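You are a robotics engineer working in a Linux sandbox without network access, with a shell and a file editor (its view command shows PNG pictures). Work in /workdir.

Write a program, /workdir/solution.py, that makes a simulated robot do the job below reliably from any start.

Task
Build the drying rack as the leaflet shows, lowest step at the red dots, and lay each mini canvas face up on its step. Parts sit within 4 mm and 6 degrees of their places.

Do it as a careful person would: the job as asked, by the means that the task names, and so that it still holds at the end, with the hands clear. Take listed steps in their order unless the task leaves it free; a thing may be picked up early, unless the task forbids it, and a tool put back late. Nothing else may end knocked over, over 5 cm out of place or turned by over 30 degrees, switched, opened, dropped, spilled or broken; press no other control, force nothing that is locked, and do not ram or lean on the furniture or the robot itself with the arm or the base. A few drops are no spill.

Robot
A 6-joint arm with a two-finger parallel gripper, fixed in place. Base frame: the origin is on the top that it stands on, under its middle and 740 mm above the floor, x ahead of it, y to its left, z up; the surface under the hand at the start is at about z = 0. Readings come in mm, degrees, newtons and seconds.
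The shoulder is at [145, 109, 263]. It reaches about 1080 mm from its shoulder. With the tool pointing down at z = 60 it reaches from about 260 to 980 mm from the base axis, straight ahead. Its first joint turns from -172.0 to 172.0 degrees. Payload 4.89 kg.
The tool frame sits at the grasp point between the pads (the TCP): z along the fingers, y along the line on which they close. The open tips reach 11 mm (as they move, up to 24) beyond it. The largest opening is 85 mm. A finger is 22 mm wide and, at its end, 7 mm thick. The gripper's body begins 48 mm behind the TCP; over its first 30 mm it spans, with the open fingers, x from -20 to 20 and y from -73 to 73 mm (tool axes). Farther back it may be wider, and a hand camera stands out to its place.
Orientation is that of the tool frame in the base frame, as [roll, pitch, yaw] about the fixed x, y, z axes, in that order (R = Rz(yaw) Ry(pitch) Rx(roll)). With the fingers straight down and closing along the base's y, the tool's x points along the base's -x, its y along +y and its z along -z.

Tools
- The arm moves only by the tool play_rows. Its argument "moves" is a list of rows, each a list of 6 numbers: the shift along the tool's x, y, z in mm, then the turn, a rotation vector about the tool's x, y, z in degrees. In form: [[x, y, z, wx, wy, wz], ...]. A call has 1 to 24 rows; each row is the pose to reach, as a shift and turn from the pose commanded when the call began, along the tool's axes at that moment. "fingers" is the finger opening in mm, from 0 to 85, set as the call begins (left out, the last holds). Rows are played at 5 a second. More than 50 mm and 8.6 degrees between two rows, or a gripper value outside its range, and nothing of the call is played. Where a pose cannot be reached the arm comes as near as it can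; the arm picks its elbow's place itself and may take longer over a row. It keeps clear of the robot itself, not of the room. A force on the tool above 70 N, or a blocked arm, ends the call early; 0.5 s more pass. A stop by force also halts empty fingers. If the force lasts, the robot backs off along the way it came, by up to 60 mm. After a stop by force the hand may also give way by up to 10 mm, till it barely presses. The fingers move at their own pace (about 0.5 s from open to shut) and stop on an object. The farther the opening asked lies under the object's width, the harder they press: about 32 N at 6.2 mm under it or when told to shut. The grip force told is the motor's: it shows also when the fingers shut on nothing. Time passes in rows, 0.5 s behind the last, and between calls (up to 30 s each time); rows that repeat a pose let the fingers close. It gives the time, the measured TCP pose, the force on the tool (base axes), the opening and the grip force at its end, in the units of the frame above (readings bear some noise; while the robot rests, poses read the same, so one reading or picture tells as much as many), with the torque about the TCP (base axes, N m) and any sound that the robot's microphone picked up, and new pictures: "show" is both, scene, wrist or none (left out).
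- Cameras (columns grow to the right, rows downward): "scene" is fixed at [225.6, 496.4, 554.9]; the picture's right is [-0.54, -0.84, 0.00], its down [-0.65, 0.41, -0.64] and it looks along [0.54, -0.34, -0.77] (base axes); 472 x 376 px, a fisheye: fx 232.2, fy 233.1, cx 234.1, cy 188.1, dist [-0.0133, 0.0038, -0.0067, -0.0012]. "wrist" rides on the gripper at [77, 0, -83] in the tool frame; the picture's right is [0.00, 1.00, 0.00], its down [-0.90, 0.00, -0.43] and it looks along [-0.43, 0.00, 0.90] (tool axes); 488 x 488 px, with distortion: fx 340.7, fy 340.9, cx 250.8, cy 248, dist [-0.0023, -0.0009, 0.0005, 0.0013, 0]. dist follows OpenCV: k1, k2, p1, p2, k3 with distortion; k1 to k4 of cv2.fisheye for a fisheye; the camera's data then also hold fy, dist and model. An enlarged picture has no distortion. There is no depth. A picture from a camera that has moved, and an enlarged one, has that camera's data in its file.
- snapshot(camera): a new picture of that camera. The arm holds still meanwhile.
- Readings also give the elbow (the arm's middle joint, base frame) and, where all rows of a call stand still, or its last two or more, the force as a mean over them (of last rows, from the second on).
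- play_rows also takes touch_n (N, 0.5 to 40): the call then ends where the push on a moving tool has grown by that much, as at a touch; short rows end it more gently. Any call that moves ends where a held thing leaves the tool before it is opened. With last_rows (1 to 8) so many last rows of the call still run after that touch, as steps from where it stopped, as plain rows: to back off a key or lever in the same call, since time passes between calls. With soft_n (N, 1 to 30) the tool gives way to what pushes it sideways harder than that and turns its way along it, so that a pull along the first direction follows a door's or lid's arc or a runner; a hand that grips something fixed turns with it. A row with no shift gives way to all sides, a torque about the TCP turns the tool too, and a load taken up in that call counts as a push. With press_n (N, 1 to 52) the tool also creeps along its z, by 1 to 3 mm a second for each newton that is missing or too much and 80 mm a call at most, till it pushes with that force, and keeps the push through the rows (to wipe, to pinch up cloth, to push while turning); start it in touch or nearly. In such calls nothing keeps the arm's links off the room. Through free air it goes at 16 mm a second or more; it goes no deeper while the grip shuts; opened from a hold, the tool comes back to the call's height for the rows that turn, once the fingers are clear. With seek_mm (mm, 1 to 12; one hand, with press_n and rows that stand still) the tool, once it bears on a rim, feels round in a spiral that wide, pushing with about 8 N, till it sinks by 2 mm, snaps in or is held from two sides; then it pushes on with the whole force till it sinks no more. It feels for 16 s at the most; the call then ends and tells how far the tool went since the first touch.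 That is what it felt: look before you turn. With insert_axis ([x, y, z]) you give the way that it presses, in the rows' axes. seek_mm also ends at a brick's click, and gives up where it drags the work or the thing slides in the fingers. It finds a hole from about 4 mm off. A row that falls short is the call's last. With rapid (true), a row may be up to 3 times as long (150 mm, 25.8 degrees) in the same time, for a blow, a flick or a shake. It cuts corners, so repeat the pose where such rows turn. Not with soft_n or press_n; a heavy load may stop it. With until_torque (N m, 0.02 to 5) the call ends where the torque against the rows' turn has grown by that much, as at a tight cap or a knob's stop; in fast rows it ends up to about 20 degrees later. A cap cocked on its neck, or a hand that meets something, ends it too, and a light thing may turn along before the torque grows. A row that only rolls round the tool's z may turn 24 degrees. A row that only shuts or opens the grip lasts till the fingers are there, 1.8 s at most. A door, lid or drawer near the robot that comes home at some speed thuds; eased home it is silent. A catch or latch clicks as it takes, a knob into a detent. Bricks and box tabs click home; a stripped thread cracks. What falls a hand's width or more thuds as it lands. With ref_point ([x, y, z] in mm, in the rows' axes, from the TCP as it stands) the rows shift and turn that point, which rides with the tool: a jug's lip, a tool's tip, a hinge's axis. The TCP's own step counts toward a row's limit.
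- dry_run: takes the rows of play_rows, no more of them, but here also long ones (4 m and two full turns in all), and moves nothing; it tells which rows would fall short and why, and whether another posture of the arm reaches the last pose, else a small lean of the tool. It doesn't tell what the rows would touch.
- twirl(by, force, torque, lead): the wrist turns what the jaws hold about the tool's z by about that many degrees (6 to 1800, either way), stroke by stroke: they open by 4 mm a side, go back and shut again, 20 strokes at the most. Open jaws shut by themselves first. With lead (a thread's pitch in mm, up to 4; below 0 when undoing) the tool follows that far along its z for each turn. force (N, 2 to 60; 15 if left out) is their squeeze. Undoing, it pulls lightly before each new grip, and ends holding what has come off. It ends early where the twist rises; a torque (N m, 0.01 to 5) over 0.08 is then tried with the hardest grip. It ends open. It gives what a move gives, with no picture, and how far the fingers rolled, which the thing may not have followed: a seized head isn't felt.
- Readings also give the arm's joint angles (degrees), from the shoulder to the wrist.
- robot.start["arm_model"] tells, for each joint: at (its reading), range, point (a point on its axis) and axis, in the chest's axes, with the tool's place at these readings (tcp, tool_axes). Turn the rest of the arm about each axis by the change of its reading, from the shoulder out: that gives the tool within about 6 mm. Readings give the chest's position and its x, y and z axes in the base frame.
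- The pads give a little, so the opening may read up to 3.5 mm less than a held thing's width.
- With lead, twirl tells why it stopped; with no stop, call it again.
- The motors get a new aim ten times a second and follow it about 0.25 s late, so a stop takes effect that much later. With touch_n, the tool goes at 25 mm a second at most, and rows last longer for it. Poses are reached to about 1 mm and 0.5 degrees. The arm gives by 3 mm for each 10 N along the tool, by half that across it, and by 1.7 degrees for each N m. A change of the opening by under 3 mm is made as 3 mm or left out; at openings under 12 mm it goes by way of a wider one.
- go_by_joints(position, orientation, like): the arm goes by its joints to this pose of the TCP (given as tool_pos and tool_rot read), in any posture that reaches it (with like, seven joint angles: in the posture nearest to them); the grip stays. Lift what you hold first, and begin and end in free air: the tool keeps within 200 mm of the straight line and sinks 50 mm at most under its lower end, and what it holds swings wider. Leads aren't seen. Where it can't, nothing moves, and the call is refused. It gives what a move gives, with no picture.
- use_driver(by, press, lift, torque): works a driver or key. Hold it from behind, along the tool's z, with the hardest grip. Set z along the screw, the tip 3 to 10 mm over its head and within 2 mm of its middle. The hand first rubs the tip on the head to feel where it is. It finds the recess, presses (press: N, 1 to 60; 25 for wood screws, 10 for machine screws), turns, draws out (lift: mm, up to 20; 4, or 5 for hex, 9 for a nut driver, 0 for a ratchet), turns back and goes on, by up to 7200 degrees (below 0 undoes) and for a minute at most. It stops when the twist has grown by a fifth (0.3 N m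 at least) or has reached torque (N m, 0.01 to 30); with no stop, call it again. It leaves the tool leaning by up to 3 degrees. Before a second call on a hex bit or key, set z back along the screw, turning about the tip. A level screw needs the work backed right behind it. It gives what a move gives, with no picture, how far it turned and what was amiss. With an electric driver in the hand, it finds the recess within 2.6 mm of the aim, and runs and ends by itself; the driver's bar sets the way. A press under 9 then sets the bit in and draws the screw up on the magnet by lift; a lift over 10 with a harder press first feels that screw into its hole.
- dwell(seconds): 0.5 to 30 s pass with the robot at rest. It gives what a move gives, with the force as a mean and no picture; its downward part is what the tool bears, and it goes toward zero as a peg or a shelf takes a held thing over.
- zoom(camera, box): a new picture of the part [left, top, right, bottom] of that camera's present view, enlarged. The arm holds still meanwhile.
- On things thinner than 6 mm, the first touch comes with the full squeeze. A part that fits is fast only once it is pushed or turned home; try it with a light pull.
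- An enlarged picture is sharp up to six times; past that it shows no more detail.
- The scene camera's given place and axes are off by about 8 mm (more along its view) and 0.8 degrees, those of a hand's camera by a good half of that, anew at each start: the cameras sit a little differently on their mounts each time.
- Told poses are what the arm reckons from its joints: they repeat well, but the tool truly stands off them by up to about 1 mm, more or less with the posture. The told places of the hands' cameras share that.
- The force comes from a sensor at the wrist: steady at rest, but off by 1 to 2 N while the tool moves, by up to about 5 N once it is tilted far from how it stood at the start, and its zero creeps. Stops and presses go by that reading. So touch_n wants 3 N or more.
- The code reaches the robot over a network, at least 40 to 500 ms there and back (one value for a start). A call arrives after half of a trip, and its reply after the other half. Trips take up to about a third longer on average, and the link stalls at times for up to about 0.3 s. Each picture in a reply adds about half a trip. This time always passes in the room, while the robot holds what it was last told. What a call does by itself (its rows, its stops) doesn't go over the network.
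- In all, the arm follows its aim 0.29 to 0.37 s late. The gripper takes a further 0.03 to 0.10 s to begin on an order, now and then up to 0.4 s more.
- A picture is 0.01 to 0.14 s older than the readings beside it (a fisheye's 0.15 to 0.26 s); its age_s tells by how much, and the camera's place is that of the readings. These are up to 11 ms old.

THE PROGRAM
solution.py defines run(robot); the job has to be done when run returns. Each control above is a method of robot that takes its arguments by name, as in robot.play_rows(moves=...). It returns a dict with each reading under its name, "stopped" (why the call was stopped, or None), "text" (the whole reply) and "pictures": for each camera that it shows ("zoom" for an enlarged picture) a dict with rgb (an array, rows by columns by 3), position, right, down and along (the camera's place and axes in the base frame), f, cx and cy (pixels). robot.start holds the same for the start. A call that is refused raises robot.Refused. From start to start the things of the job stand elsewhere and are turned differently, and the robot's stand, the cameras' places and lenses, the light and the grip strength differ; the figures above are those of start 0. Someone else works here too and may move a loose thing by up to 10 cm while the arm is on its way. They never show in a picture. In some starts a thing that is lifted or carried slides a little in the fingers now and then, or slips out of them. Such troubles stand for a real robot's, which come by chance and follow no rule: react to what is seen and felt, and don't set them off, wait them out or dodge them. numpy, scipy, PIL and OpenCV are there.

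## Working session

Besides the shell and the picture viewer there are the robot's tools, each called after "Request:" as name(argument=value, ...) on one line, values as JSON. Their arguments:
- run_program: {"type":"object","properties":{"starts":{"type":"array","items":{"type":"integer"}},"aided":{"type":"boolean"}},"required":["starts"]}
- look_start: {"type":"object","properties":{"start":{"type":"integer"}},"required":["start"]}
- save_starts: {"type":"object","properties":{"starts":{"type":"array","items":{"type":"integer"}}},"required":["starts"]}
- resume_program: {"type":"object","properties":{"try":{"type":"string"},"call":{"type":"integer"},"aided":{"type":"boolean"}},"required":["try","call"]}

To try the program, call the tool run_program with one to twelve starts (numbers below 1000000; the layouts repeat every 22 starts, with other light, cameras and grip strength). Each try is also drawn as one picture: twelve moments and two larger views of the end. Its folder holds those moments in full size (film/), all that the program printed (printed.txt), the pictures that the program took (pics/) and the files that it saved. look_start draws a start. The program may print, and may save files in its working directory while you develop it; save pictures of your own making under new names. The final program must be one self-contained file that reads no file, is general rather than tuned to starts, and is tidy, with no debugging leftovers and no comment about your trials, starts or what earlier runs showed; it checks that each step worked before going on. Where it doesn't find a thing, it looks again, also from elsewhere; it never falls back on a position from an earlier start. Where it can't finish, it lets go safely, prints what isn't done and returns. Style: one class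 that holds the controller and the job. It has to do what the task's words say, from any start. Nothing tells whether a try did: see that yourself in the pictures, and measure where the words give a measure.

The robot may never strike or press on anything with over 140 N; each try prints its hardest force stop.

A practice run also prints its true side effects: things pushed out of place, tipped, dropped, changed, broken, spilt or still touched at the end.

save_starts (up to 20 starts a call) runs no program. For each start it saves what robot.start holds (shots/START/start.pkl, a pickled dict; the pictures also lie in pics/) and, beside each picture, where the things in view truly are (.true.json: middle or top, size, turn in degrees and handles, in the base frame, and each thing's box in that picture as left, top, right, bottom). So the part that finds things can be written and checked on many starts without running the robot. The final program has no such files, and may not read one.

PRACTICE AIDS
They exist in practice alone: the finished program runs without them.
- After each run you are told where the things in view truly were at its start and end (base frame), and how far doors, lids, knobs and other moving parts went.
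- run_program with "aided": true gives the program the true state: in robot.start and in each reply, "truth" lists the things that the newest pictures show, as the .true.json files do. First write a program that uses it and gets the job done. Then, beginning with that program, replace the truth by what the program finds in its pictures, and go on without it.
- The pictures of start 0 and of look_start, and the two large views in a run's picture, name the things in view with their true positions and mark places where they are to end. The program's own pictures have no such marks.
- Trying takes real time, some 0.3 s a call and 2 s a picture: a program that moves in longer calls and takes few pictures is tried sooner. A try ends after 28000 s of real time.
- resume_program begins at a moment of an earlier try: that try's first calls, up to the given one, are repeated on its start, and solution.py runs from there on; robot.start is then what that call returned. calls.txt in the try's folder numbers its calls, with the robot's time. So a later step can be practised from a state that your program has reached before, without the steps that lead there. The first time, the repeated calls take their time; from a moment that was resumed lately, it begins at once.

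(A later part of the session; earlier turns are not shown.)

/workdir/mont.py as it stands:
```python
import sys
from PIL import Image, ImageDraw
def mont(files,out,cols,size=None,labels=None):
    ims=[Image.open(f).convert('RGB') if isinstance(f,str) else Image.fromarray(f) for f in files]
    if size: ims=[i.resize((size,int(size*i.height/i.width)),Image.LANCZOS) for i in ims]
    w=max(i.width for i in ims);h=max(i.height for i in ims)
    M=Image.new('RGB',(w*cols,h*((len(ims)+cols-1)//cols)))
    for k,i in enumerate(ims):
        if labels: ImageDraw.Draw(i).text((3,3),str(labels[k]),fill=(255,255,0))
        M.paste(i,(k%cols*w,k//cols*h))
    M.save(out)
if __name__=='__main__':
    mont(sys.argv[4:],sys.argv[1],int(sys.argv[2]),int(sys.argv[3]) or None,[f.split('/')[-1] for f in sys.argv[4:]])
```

View /tmp/a.png

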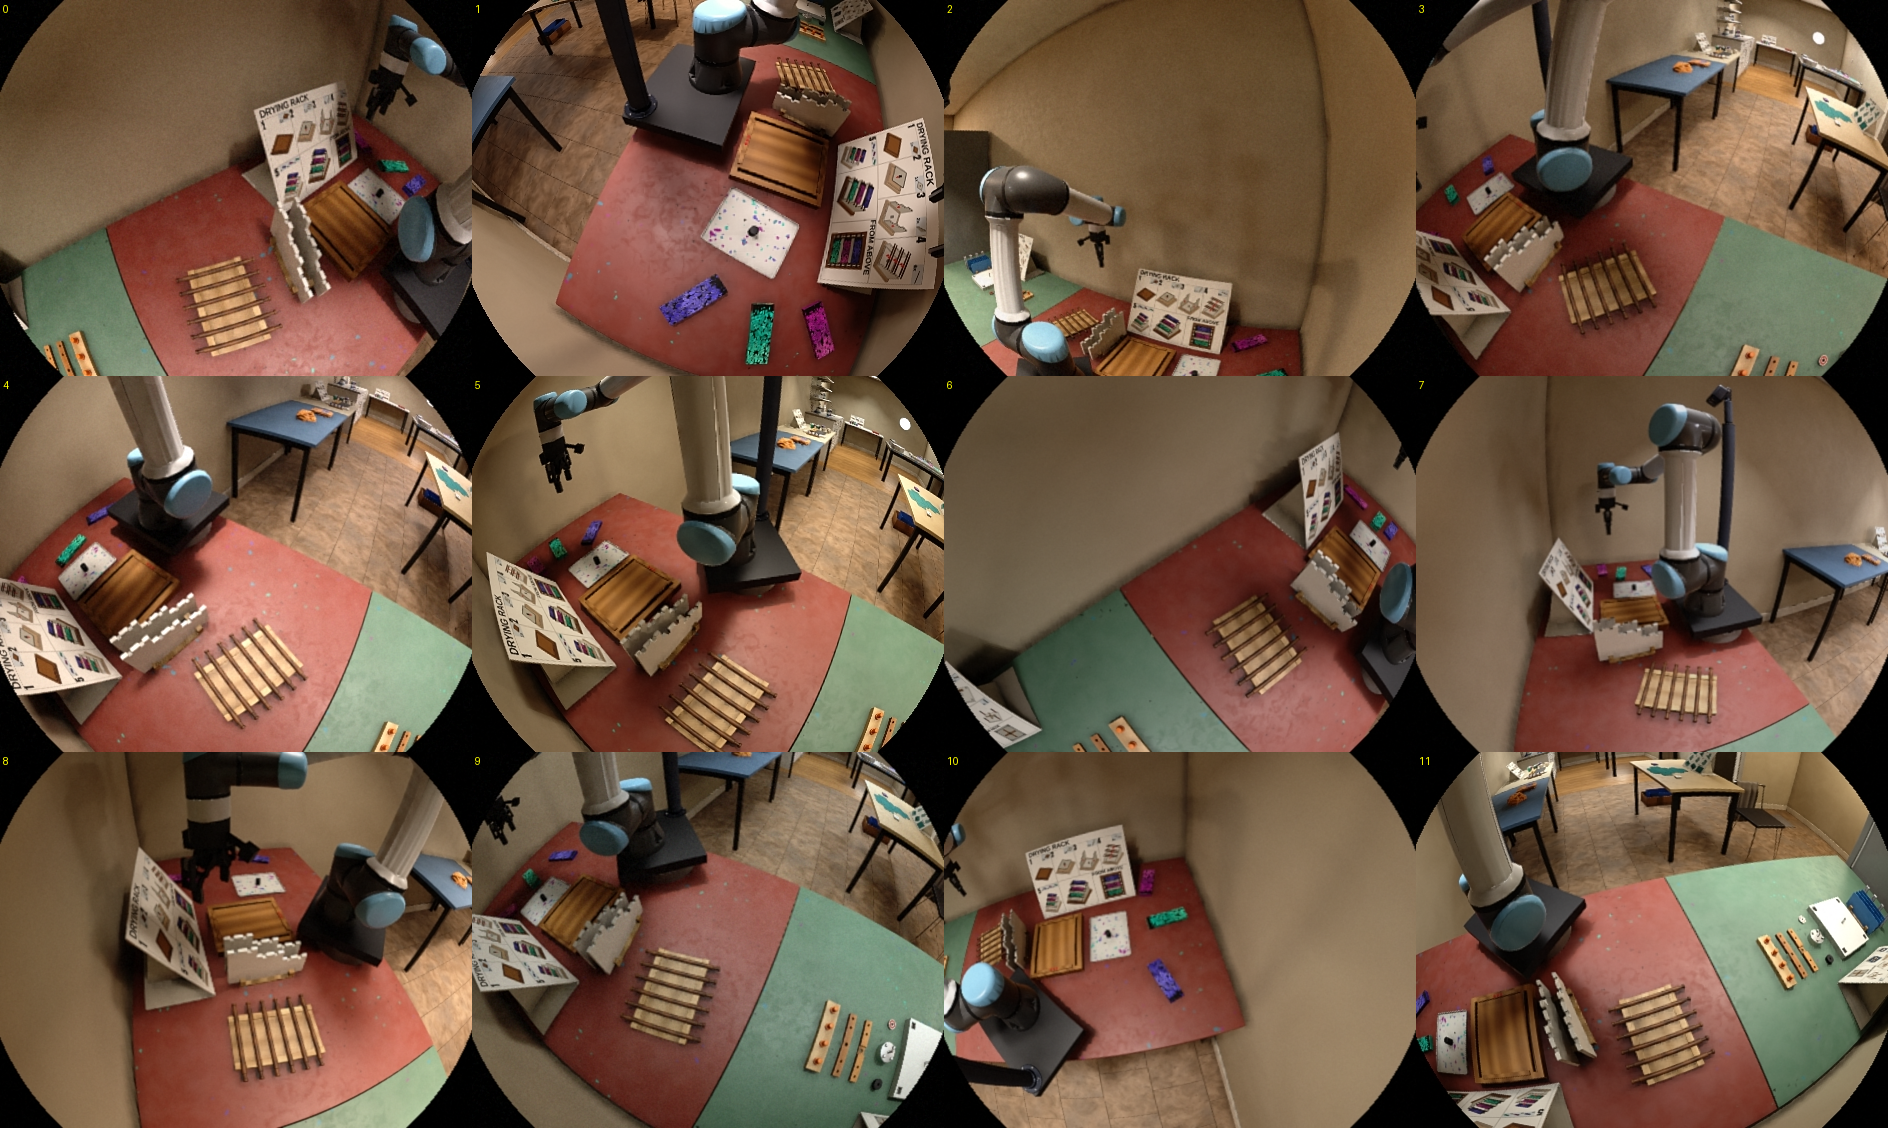

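View /tmp/b.png

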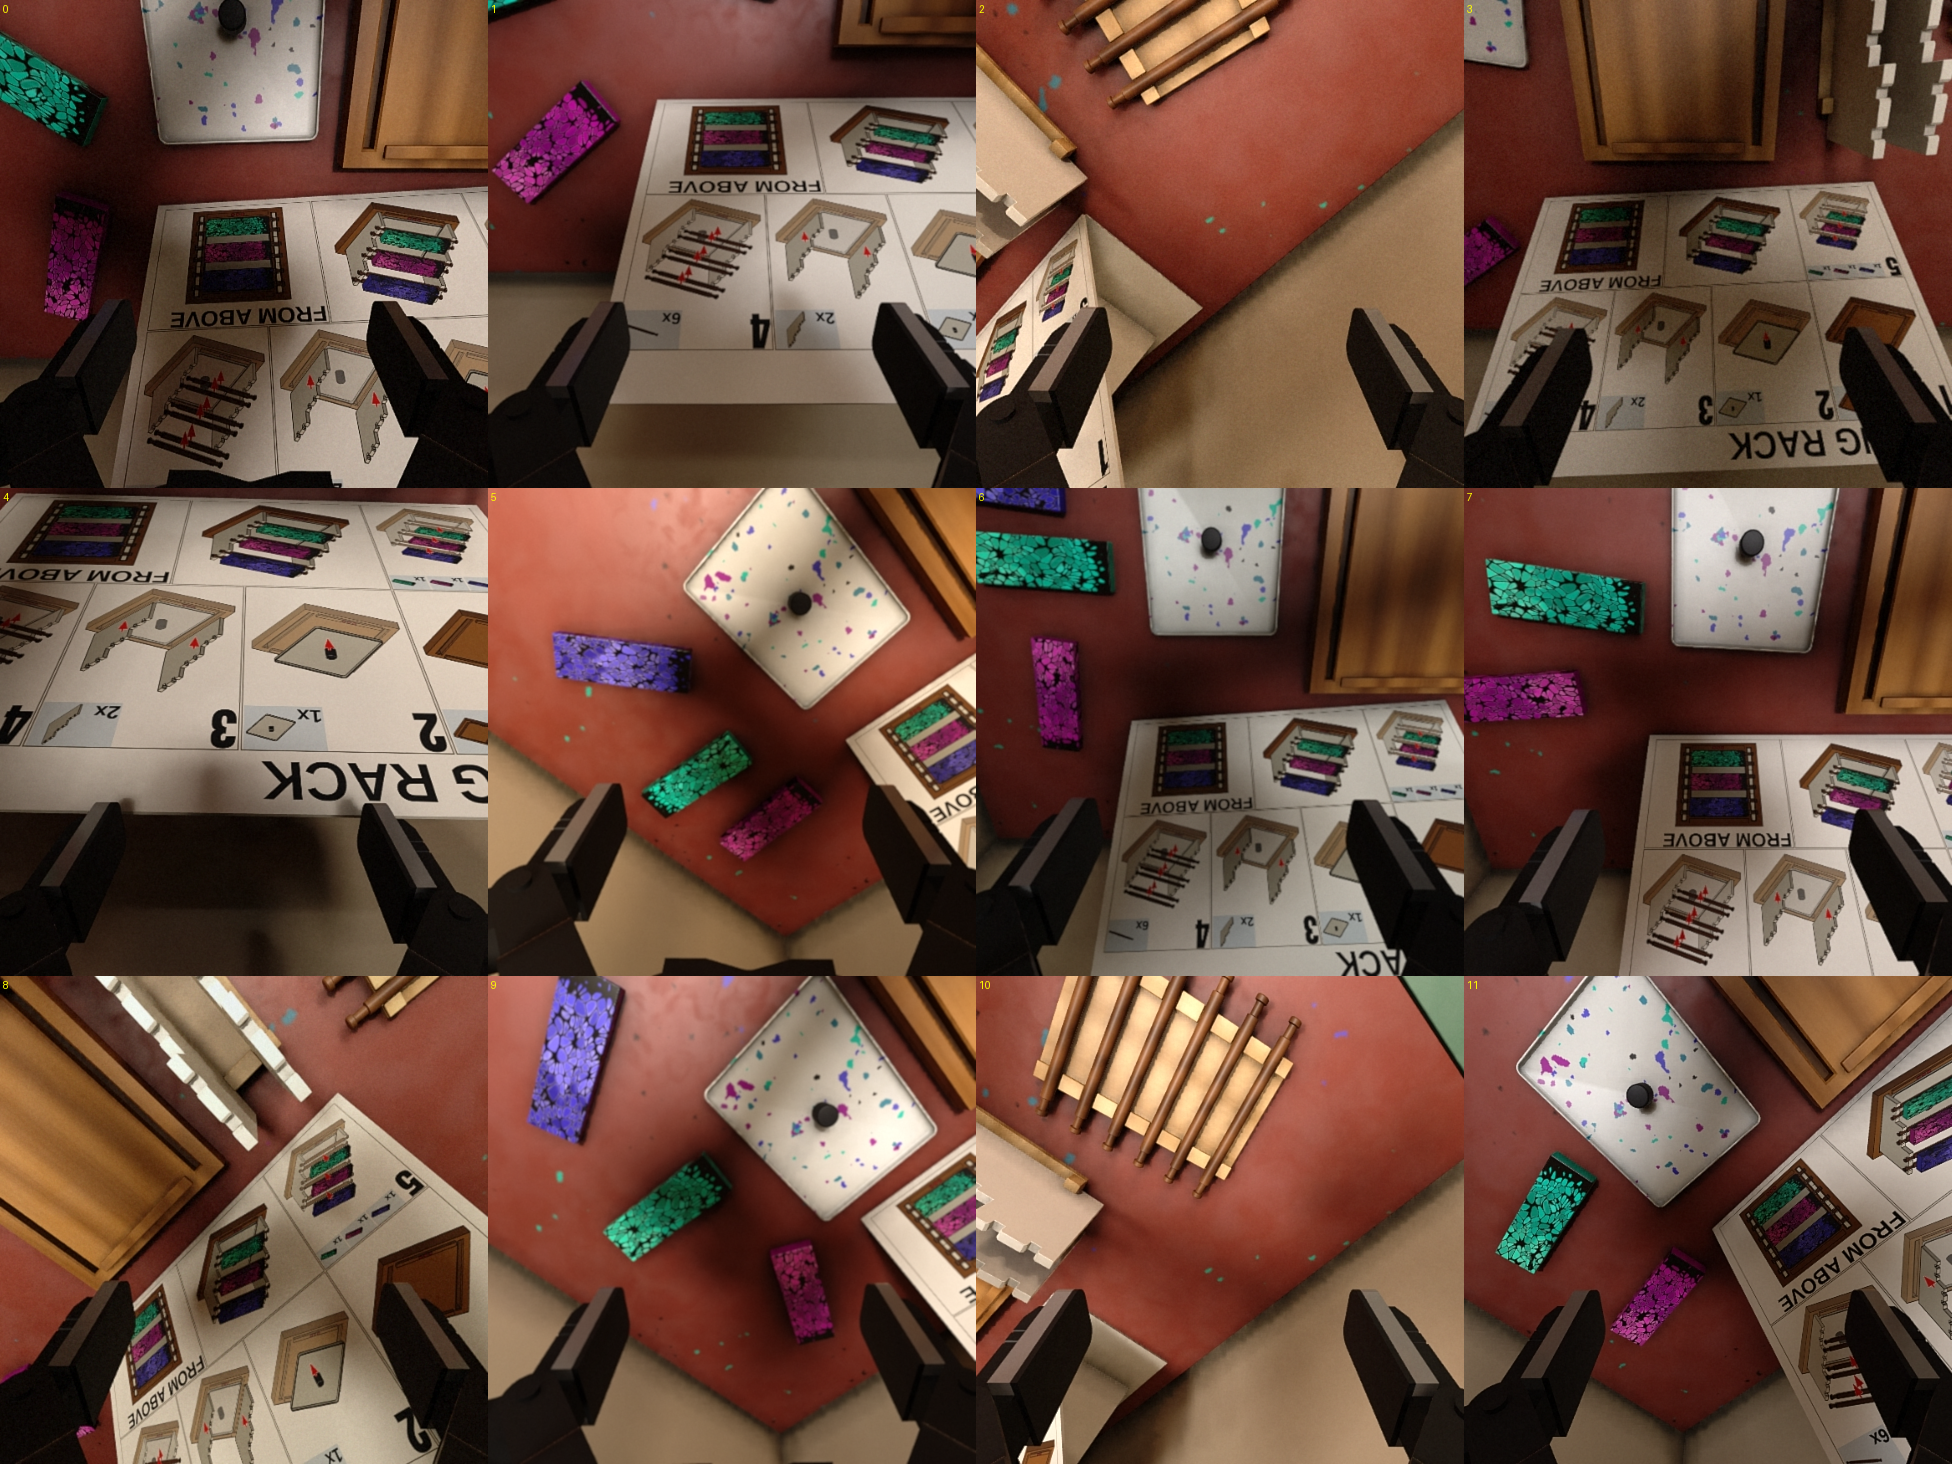

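```bash
mkdir -p /workdir/dev; cd /workdir; cat > dev/lib.py <<'E'
import numpy as np, pickle
from scipy.spatial.transform import Rotation as Rot
def down(yaw,tilt=0):
    """yaw=0: camera on the -x side; tilt>0 turns camera toward straight down"""
    return (Rot.from_euler('z',yaw,degrees=True)*Rot.from_matrix(np.diag([-1.,1,-1]))*Rot.from_euler('y',tilt,degrees=True))
class Bot:
    def __init__(s,robot):
        s.r=robot; s.last=robot.start; s.log=[]
    @property
    def p(s): return np.array(s.last['tool_pos'],float)
    @property
    def R(s): return Rot.from_euler('xyz',s.last['tool_rot'],degrees=True)
    def rows(s,p,R,step=45,ang=8):
        d=s.R.inv().apply(np.array(p,float)-s.p); w=(s.R.inv()*R).as_rotvec(degrees=True)
        n=int(max(1,np.ceil(np.linalg.norm(d)/step),np.ceil(np.linalg.norm(w)/ang)))
        return [list(np.r_[d,w]*(i+1)/n) for i in range(n)]
    def go(s,p,R=None,step=45,**k):
        R=s.R if R is None else R
        for _ in range(6):
            rows=s.rows(p,R,step)
            s.last=s.r.play_rows(moves=[[float(v) for v in r] for r in rows[:24]],**k)
            if len(rows)<=24 or s.last['stopped']: break
        print('go',np.round(p,1),'->',s.last['tool_pos'],s.last['tool_rot'],s.last['ft_force'],s.last['finger_gap'],s.last['stopped'],s.last['joint angles'])
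        return s.last
    def snap(s,name,box=None):
        r=s.r.snapshot(camera='wrist') if box is None else s.r.zoom(camera='wrist',box=box)
        pic=list(r['pictures'].values())[0]
        s.log.append((name,pic,s.last['tool_pos'],s.last['tool_rot'],r.get('truth')))
        return pic
    def save(s): pickle.dump(s.log,open('log.pkl','wb'))
    def campose(s,target,dist,R):
        """TCP position that puts target on the camera axis at dist"""
        return np.array(target,float)-R.apply(np.array([77,0,-83.])+dist*np.array([-.431,0,.902]))
E
cat dev/lib.py > solution.py; cat >> solution.py <<'E'
def run(robot):
    b=Bot(robot)
    b.go([442,-127,380])
    R=down(0,-20)
    b.go([430,-11,380],R)
    b.snap('leaf')
    print(b.log[-1][1].keys())
    R=down(0,-25)
    b.go(b.campose([560,-11,130],400,R),R)
    b.snap('leaf')
    z=b.snap('leaf',[60,100,260,300]); print({k:(v if k!='rgb' else v.shape) for k,v in z.items()})
    b.snap('leaf',[240,100,440,300])
    R=down(0,15)
    b.go([400,67,330],R)
    b.snap('base')
    R=down(0,25)
    b.go(b.campose([310,67,20],400,R),R)
    b.snap('base')
    b.snap('base',[120,120,380,380])
    b.go(b.campose([320,257,60],360,R),R)
    b.snap('sides')
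    b.snap('sides',[120,120,380,380])
    b.go(b.campose([320,458,15],400,R),R)
    b.snap('rails')
    b.snap('rails',[120,120,380,380])
    b.save()
E
```

```text
(no output)
```

Request:
run_program(starts=[0], aided=true)

```text
start 0: the program ran to its end; ended at 16 s after 18 calls; force stops 0; side effects: none; picture: runs/003_start0/film.png
truly, at the start (base frame, mm): drip tray middle [315.0, -144.0, 15.0], turned -88.0 degrees; stepped side middle [327.0, 279.0, 72.0], turned -106.0 degrees; stepped side middle [315.0, 236.0, 72.0], turned -106.0 degrees; wooden rail middle [235.0, 480.0, 14.0], turned -104.0 degrees; wooden rail middle [270.0, 472.0, 14.0], turned -104.0 degrees; wooden rail middle [305.0, 463.0, 14.0], turned -104.0 degrees; wooden rail middle [340.0, 454.0, 14.0], turned -104.0 degrees; wooden rail middle [375.0, 445.0, 14.0], turned -104.0 degrees; wooden rail middle [410.0, 437.0, 14.0], turned -104.0 degrees; green mini canvas middle [357.0, -340.0, 9.0], turned -122.0 degrees; magenta mini canvas middle [546.0, -328.0, 9.0], turned -19.0 degrees; violet mini canvas middle [236.0, -345.0, 9.0], turned -96.0 degrees; leaflet middle [563.0, -11.0, 133.0], turned -86.0 degrees; oak base middle [310.0, 67.0, 18.0], turned -90.0 degrees
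truly, at the end (base frame, mm): drip tray middle [315.0, -144.0, 15.0], turned -88.0 degrees; stepped side middle [327.0, 279.0, 72.0], turned -106.0 degrees; stepped side middle [315.0, 236.0, 72.0], turned -106.0 degrees; wooden rail middle [235.0, 480.0, 14.0], turned -104.0 degrees; wooden rail middle [270.0, 472.0, 14.0], turned -104.0 degrees; wooden rail middle [305.0, 463.0, 14.0], turned -104.0 degrees; wooden rail middle [340.0, 454.0, 14.0], turned -104.0 degrees; wooden rail middle [375.0, 445.0, 14.0], turned -104.0 degrees; wooden rail middle [410.0, 437.0, 14.0], turned -104.0 degrees; green mini canvas middle [357.0, -340.0, 9.0], turned -122.0 degrees; magenta mini canvas middle [546.0, -328.0, 9.0], turned -19.0 degrees; violet mini canvas middle [236.0, -345.0, 9.0], turned -96.0 degrees; rail cradle middle [323.0, 459.0, 7.0], turned -14.0 degrees; side stand middle [321.0, 257.0, 13.0], turned -106.0 degrees
go [ 442 -127  380] -> [442.0, -126.8, 380.4] [-179.9, 0.0, 180.0] [0.0, 0.4, -0.2] 85.2 None [-37.8, -14.9, 0.0, 112.4, 97.6, 90.1, -37.7]
go [430 -11 380] -> [430.0, -10.9, 379.7] [-179.9, 19.9, 179.8] [0.1, 0.4, -1.7] 85.2 None [-29.8, -32.8, 0.0, 129.1, 113.8, 80.4, -28.1]
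dict_keys(['position', 'right', 'down', 'along', 'f', 'cx', 'cy', 'fy', 'dist', 'model', 'age_s', 'rgb'])
go [356.1 -11.  341.5] -> [356.8, -11.3, 341.3] [179.8, 25.5, -179.9] [0.3, 0.4, -2.0] 85.2 None [-47.7, -54.9, 0.0, 141.6, 104.3, 71.3, -45.0]
{'position': array([252.1, -11.4, 383.9]), 'right': array([-0.0038,  1.    ,  0.0043]), 'down': array([ 0.6316, -0.0009,  0.7753]), 'along': array([ 0.7752,  0.0057, -0.6316]), 'f': 827.8, 'cx': 465.5, 'cy': 361.1, 'age_s': 0.042, 'rgb': (488, 488, 3)}
go [400  67 330] -> [399.7, 66.9, 330.0] [-179.9, -15.3, 180.0] [-0.5, -0.4, 0.6] 85.2 None [-9.6, -12.4, 0.0, 115.5, 88.0, 92.6, -9.3]
go [340.9  67.  312.1] -> [340.5, 67.2, 312.2] [179.9, -25.0, -179.9] [-0.3, -1.5, 0.9] 85.2 None [-10.3, -14.3, 0.0, 119.3, 80.4, 94.2, -9.4]
go [351.3 257.  312.1] -> [351.4, 257.2, 311.9] [-179.9, -25.1, 180.0] [-0.3, -1.1, 1.3] 85.2 None [16.7, -2.0, 0.0, 109.1, 83.0, 83.2, 15.1]
go [350.9 458.  307.1] -> [351.2, 457.7, 307.0] [-179.9, -25.0, -179.9] [-1.1, -0.7, -0.1] 85.2 None [36.5, 16.2, 0.0, 90.0, 85.6, 75.5, 33.8]
```

```bash
cd /workdir; ls runs/003_start0 runs/003_start0/pics; cat runs/003_start0/calls.txt | cut -c1-150 | head -5; python3 -c "
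import pickle
from mont import *
L=pickle.load(open('runs/003_start0/log.pkl','rb'))
mont([l[1]['rgb'] for l in L[:4]],'/tmp/a.png',2,900)
mont([l[1]['rgb'] for l in L[4:]],'/tmp/b.png',4,488)
"
```

```text
runs/003_start0:
calls.txt
film
film.png
log.pkl
pics
printed.txt
solution.py

runs/003_start0/pics:
000_scene.json
000_scene.png
000_wrist.json
000_wrist.png
003_wrist.json
003_wrist.png
005_wrist.json
005_wrist.png
006_zoom.json
006_zoom.png
008_zoom.json
008_zoom.png
010_wrist.json
010_wrist.png
012_wrist.json
012_wrist.png
013_zoom.json
013_zoom.png
016_wrist.json
016_wrist.png
017_zoom.json
017_zoom.png
019_wrist.json
019_wrist.png
021_zoom.json
021_zoom.png
1 1.4 s play_rows
2 3.0 s play_rows
3 3.2 s snapshot
4 4.7 s play_rows
5 5.0 s snapshot
```

View /tmp/a.png

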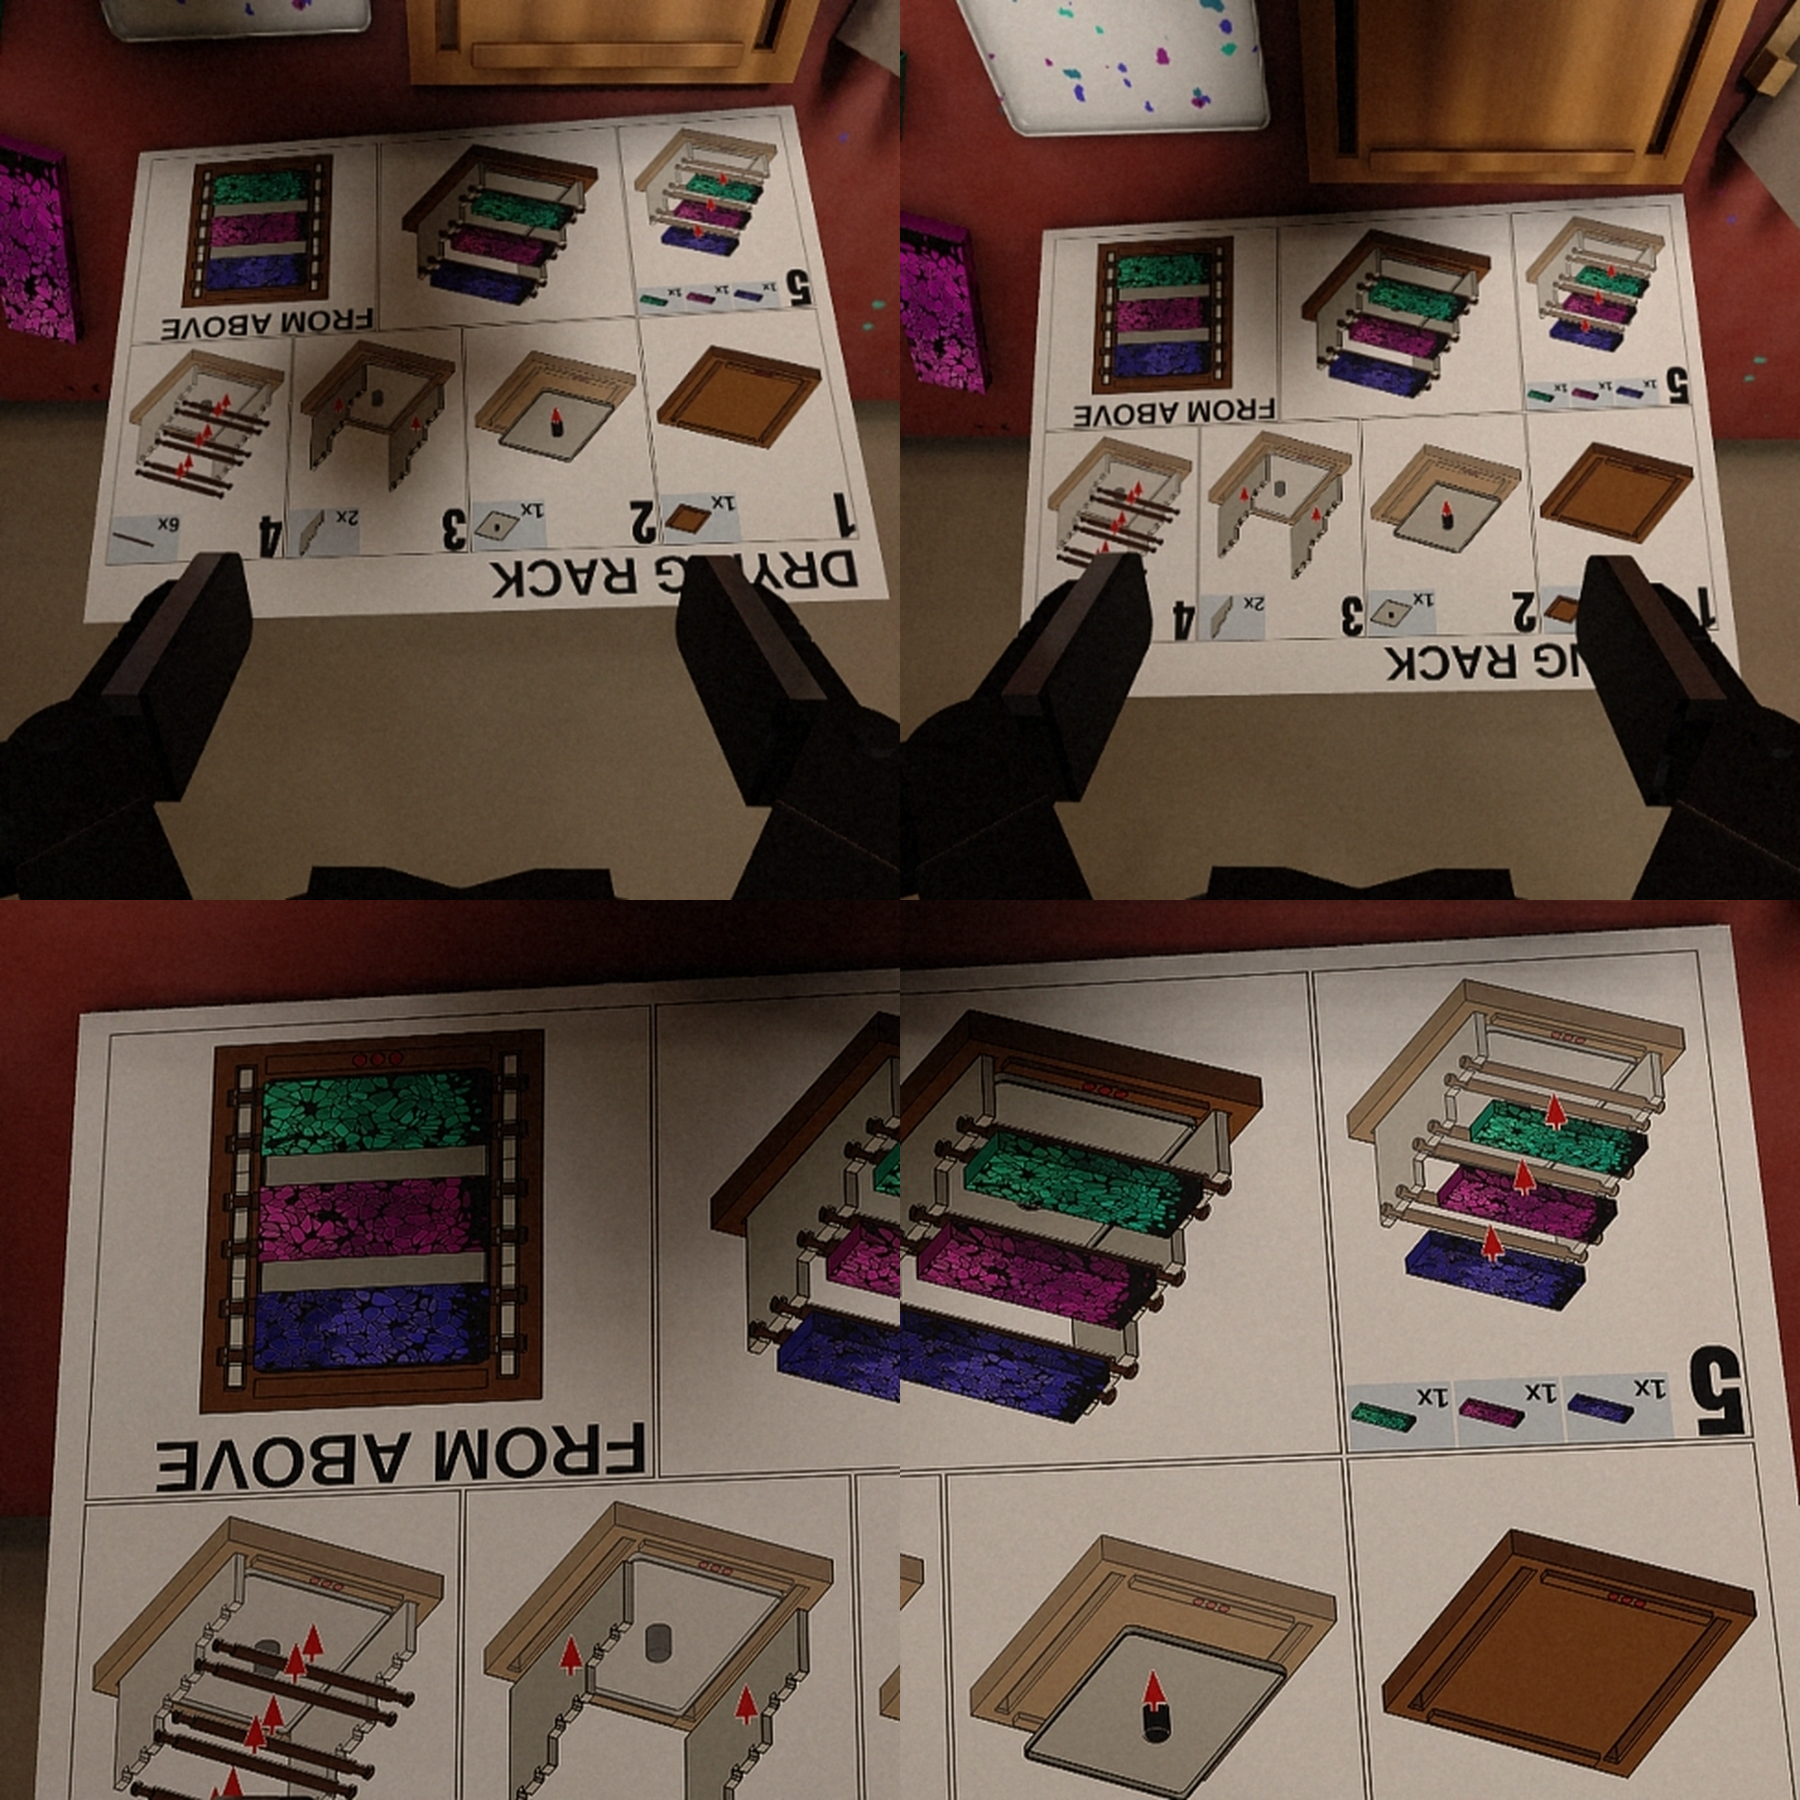

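View /tmp/b.png

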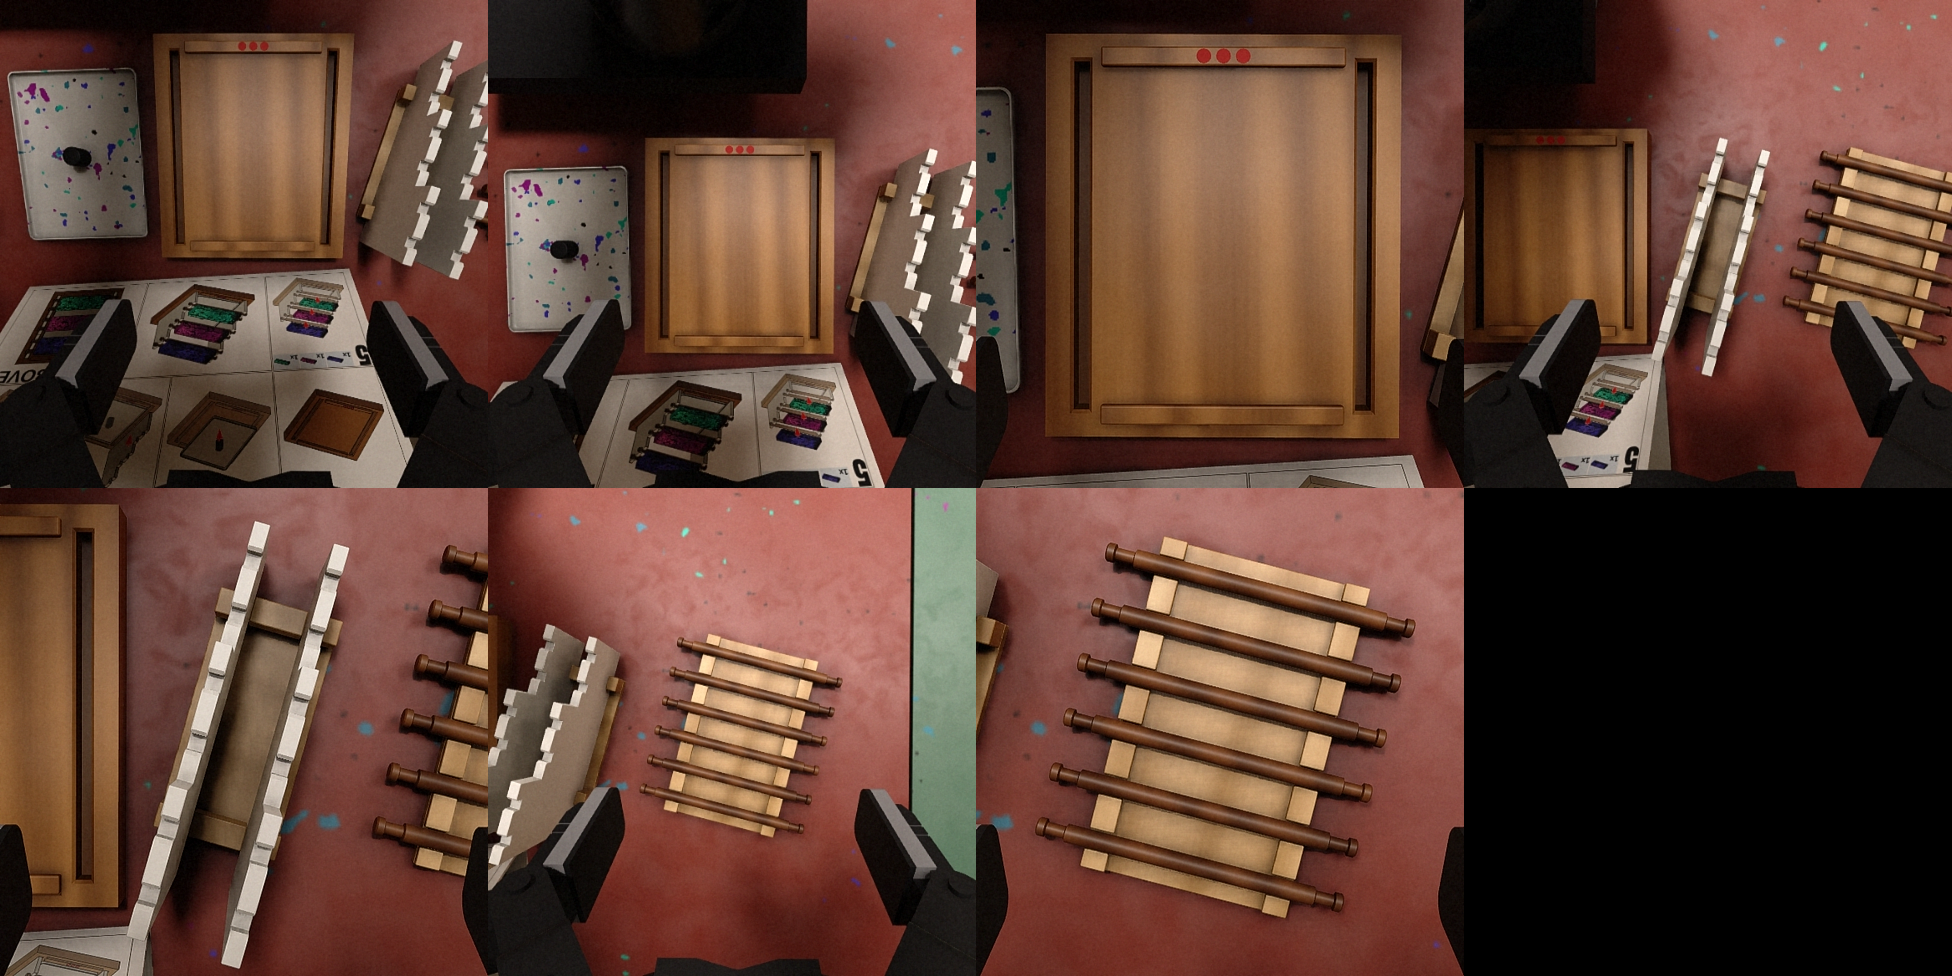

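View /workdir/runs/003_start0/film.png

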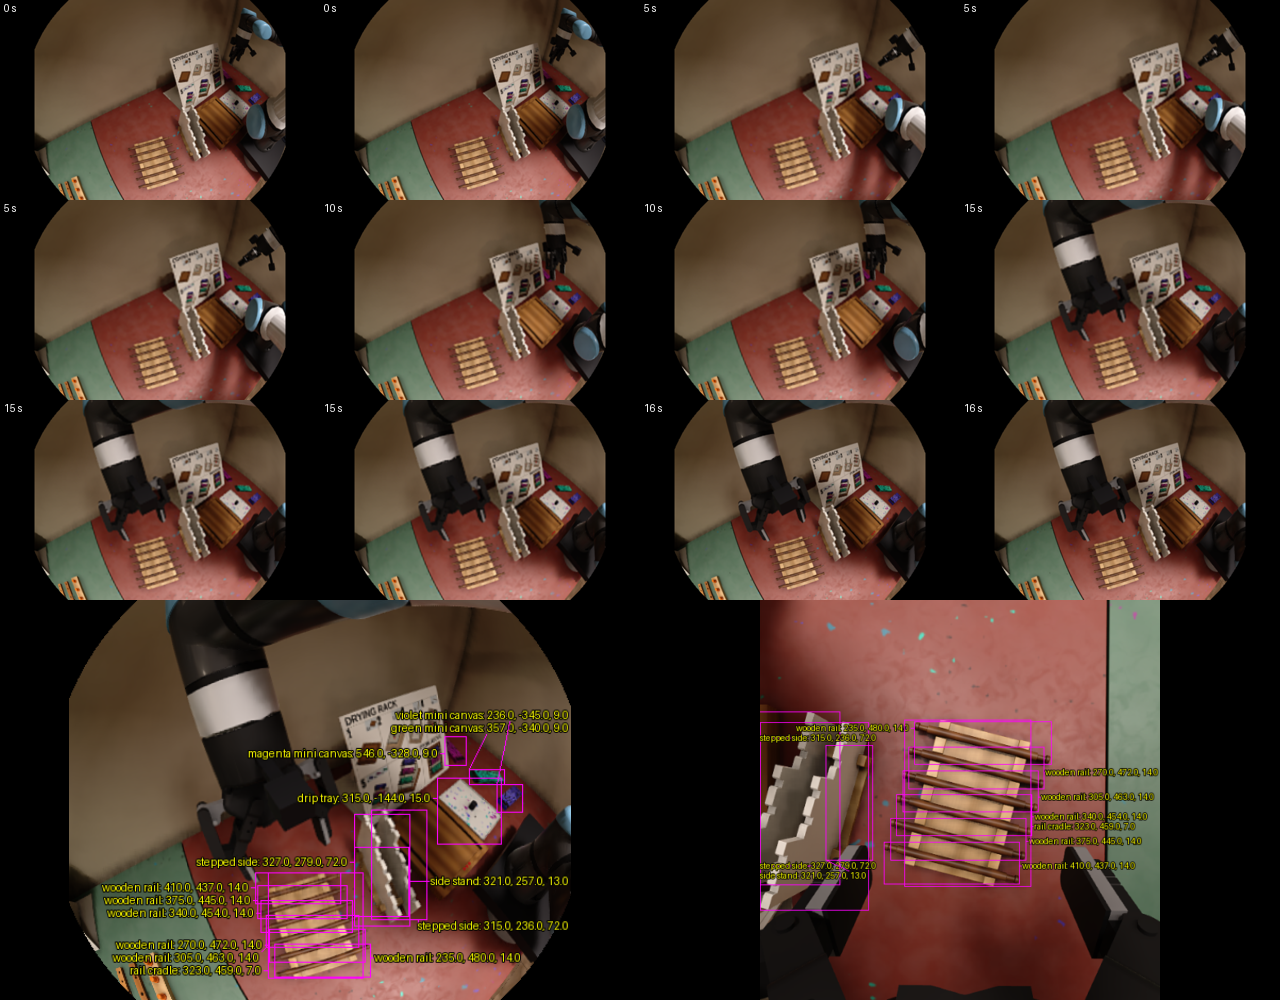

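```bash
cd /workdir; cat dev/lib.py > solution.py; cat >> solution.py <<'E'
def run(robot):
    b=Bot(robot)
    b.go([400,67,330],down(0))
    print(robot.start['truth'][0] if isinstance(robot.start['truth'],list) else robot.start['truth'])
    def dry(p,R):
        d=b.R.inv().apply(np.array(p,float)-b.p); w=(b.R.inv()*R).as_rotvec(degrees=True)
        r=robot.dry_run(moves=[[float(v) for v in np.r_[d,w]]])
        print(p,np.round(R.as_euler('xyz',degrees=True)),{k:v for k,v in r.items() if k!='pictures'})
    dry([222,67,80],down(0))
    dry([222,67,80],down(90))
    dry([222,67,80],down(-90))
    dry([222,67,200],down(-90))
    dry([222,67,80],down(179))
    dry([240,67,80],down(90))
    dry([240,67,80],down(-90))
    dry([310,67,40],down(0))
    # base from several yaws
    for yaw,tilt,dist in [(0,25,330),(90,20,330),(-90,20,330),(45,10,300),(-45,10,400),(0,0,300)]:
        R=down(yaw,tilt)
        b.go(b.campose([310,67,30],dist,R),R)
        b.snap('base')
        b.snap('base',[84,84,404,404])
    R=down(0,25)
    b.go(b.campose([310,67,30],300,R),R)
    for box in ([100,80,220,200],[280,80,400,200],[100,280,220,400],[280,280,400,400]): b.snap('basez',box)
    b.go([330,400,330],down(0))
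    R=down(-106,-30)
    b.go(b.campose([327,279,80],300,R),R)
    b.snap('side')
    for box in ([110,140,250,280],[180,140,320,280],[250,140,390,280]): b.snap('sidez',box)
    b.go([330,400,330],down(0))
    R=down(-14,25)
    b.go(b.campose([321,257,80],300,R),R)
    b.snap('sidetop')
    b.snap('sidetopz',[170,90,330,250]);b.snap('sidetopz',[170,240,330,400])
    b.go(b.campose([323,459,14],250,R),R)
    b.snap('rails')
    b.snap('railz',[90,110,210,230]);b.snap('railz',[290,110,410,230])
    b.go([330,200,330],down(0))
    R=down(0,25)
    b.go(b.campose([315,-144,0],300,R),R)
    b.snap('tray',[104,104,384,384])
    R=down(0,-10)
    b.go(b.campose([380,-144,0],300,R),R)
    b.snap('tray')
    b.save()
E
```

```text
(no output)
```

Request:
run_program(starts=[0], aided=true)

```text
start 0: the program ran to its end; ended at 58 s after 52 calls; force stops 0; side effects: none; picture: runs/004_start0/film.png
truly, at the start (base frame, mm): drip tray middle [315.0, -144.0, 15.0], turned -88.0 degrees; stepped side middle [327.0, 279.0, 72.0], turned -106.0 degrees; stepped side middle [315.0, 236.0, 72.0], turned -106.0 degrees; wooden rail middle [235.0, 480.0, 14.0], turned -104.0 degrees; wooden rail middle [270.0, 472.0, 14.0], turned -104.0 degrees; wooden rail middle [305.0, 463.0, 14.0], turned -104.0 degrees; wooden rail middle [340.0, 454.0, 14.0], turned -104.0 degrees; wooden rail middle [375.0, 445.0, 14.0], turned -104.0 degrees; wooden rail middle [410.0, 437.0, 14.0], turned -104.0 degrees; green mini canvas middle [357.0, -340.0, 9.0], turned -122.0 degrees; magenta mini canvas middle [546.0, -328.0, 9.0], turned -19.0 degrees; violet mini canvas middle [236.0, -345.0, 9.0], turned -96.0 degrees; leaflet middle [563.0, -11.0, 133.0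], turned -86.0 degrees; oak base middle [310.0, 67.0, 18.0], turned -90.0 degrees
truly, at the end (base frame, mm): drip tray middle [315.0, -144.0, 15.0], turned -88.0 degrees; stepped side middle [327.0, 279.0, 72.0], turned -106.0 degrees; stepped side middle [315.0, 236.0, 72.0], turned -106.0 degrees; wooden rail middle [235.0, 480.0, 14.0], turned -104.0 degrees; wooden rail middle [270.0, 472.0, 14.0], turned -104.0 degrees; wooden rail middle [305.0, 463.0, 14.0], turned -104.0 degrees; wooden rail middle [340.0, 454.0, 14.0], turned -104.0 degrees; wooden rail middle [375.0, 445.0, 14.0], turned -104.0 degrees; wooden rail middle [410.0, 437.0, 14.0], turned -104.0 degrees; green mini canvas middle [357.0, -340.0, 9.0], turned -122.0 degrees; magenta mini canvas middle [546.0, -328.0, 9.0], turned -19.0 degrees; violet mini canvas middle [236.0, -345.0, 9.0], turned -96.0 degrees; oak base middle [310.0, 67.0, 18.0], turned -90.0 degrees; leaflet middle [563.0, -11.0, 133.0], turned -86.0 degrees; side stand middle [321.0, 257.0, 13.0], turned -106.0 degrees
0, 133.0], 'size': [420.0, 193.0, 265.0], 'yaw': -86.0, 'tilt': 0, 'foot_top_z': [0.0, 265.0]}, {'name': 'oak base', 'centre': [310.0, 67.0, 18.0], 'size': [220.0, 250.0, 35.0], 'yaw': -90.0, 'tilt': 0, 'foot_top_z': [0.0, 35.0]}, {'name': 'side stand', 'centre': [321.0, 257.0, 13.0], 'size': [80.0, 156.0, 26.0], 'yaw': -106.0, 'tilt': 0, 'foot_top_z': [0.0, 26.0]}]}
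go [341.6  67.  252.1] -> [341.6, 67.2, 252.3] [179.5, -25.1, -179.9] [-0.2, 0.0, 0.9] 85.2 None [-10.5, -10.8, 0.0, 126.0, 90.4, 94.0, -9.6]
go [310.   79.1 254. ] -> [310.6, 79.0, 253.5] [-179.9, -20.3, -90.1] [-1.3, -0.2, -0.1] 85.2 None [6.5, -26.8, 0.0, 140.5, 111.4, 110.2, -83.0]
go [310.   54.9 254. ] -> [309.2, 54.9, 254.1] [-179.8, -20.0, 90.1] [1.5, -0.1, -1.2] 85.2 None [-38.5, -38.7, 0.0, 142.1, 90.4, 74.6, 49.6]
go [296.6  53.6 223.8] -> [297.5, 53.6, 224.0] [-179.9, -9.8, -134.8] [-0.5, -0.1, 1.0] 85.2 None [-11.3, -30.1, 0.0, 144.0, 108.5, 98.2, -56.1]
go [277.7  99.3 320.1] -> [277.5, 99.1, 320.1] [-179.9, -9.8, 134.9] [0.2, -1.1, -0.3] 85.2 None [-15.5, -39.7, 0.0, 132.1, 83.8, 85.3, 29.2]
go [257.7  67.  217.6] -> [258.0, 68.6, 218.5] [179.7, -0.2, 179.4] [0.7, 0.2, 0.5] 85.2 None [-21.0, -49.5, 0.0, 151.0, 101.3, 89.8, -20.4]
go [341.9  67.  222.1] -> [341.8, 66.8, 221.9] [179.9, -25.2, -180.0] [-0.3, -1.1, 1.1] 85.2 None [-10.3, -8.3, 0.0, 129.0, 96.0, 94.3, -9.4]
go [330 400 330] -> [328.9, 400.1, 329.9] [-179.7, 0.1, -179.9] [-0.5, 0.4, -0.6] 85.2 None [40.1, -1.4, 0.0, 108.5, 107.0, 90.3, 40.0]
go [365.3 412.7 216.3] -> [366.1, 413.2, 216.5] [180.0, 29.7, 73.8] [-2.7, 0.0, 0.0] 85.2 None [44.9, 24.3, 0.0, 92.8, 90.6, 103.8, 154.4]
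go [330 400 330] -> [330.0, 400.7, 329.9] [-179.8, 0.1, -179.8] [-0.1, 0.3, -0.3] 85.2 None [40.0, -1.4, 0.0, 108.6, 107.2, 90.2, 39.8]
go [351.9 249.3 272.1] -> [351.6, 248.5, 271.8] [179.5, -25.1, 166.0] [-0.1, -0.8, 0.8] 85.2 None [12.2, -3.0, 0.0, 116.8, 91.1, 78.7, 24.1]
go [354.4 451.2 156.1] -> [353.4, 450.6, 153.8] [-179.6, -25.0, 166.1] [-0.2, -1.2, 0.9] 85.2 None [34.0, 23.3, 0.0, 106.4, 112.0, 72.0, 45.0]
go [330 200 330] -> [328.9, 200.4, 330.5] [179.8, -0.2, 179.6] [-0.1, 0.5, -0.7] 85.2 None [12.9, -24.6, 0.0, 125.9, 101.2, 89.7, 13.3]
go [ 346.9 -144.   192.1] -> [349.8, -144.8, 193.4] [-179.9, -25.0, -179.8] [-0.4, -0.5, 0.5] 85.2 None [-38.8, -1.0, 0.0, 129.0, 108.2, 105.6, -36.4]
go [ 295.9 -144.   175.7] -> [296.3, -143.9, 175.8] [-179.9, 10.3, -179.7] [0.0, 0.6, -0.9] 85.2 None [-70.5, -32.6, 0.0, 155.5, 126.5, 80.3, -70.5]
```

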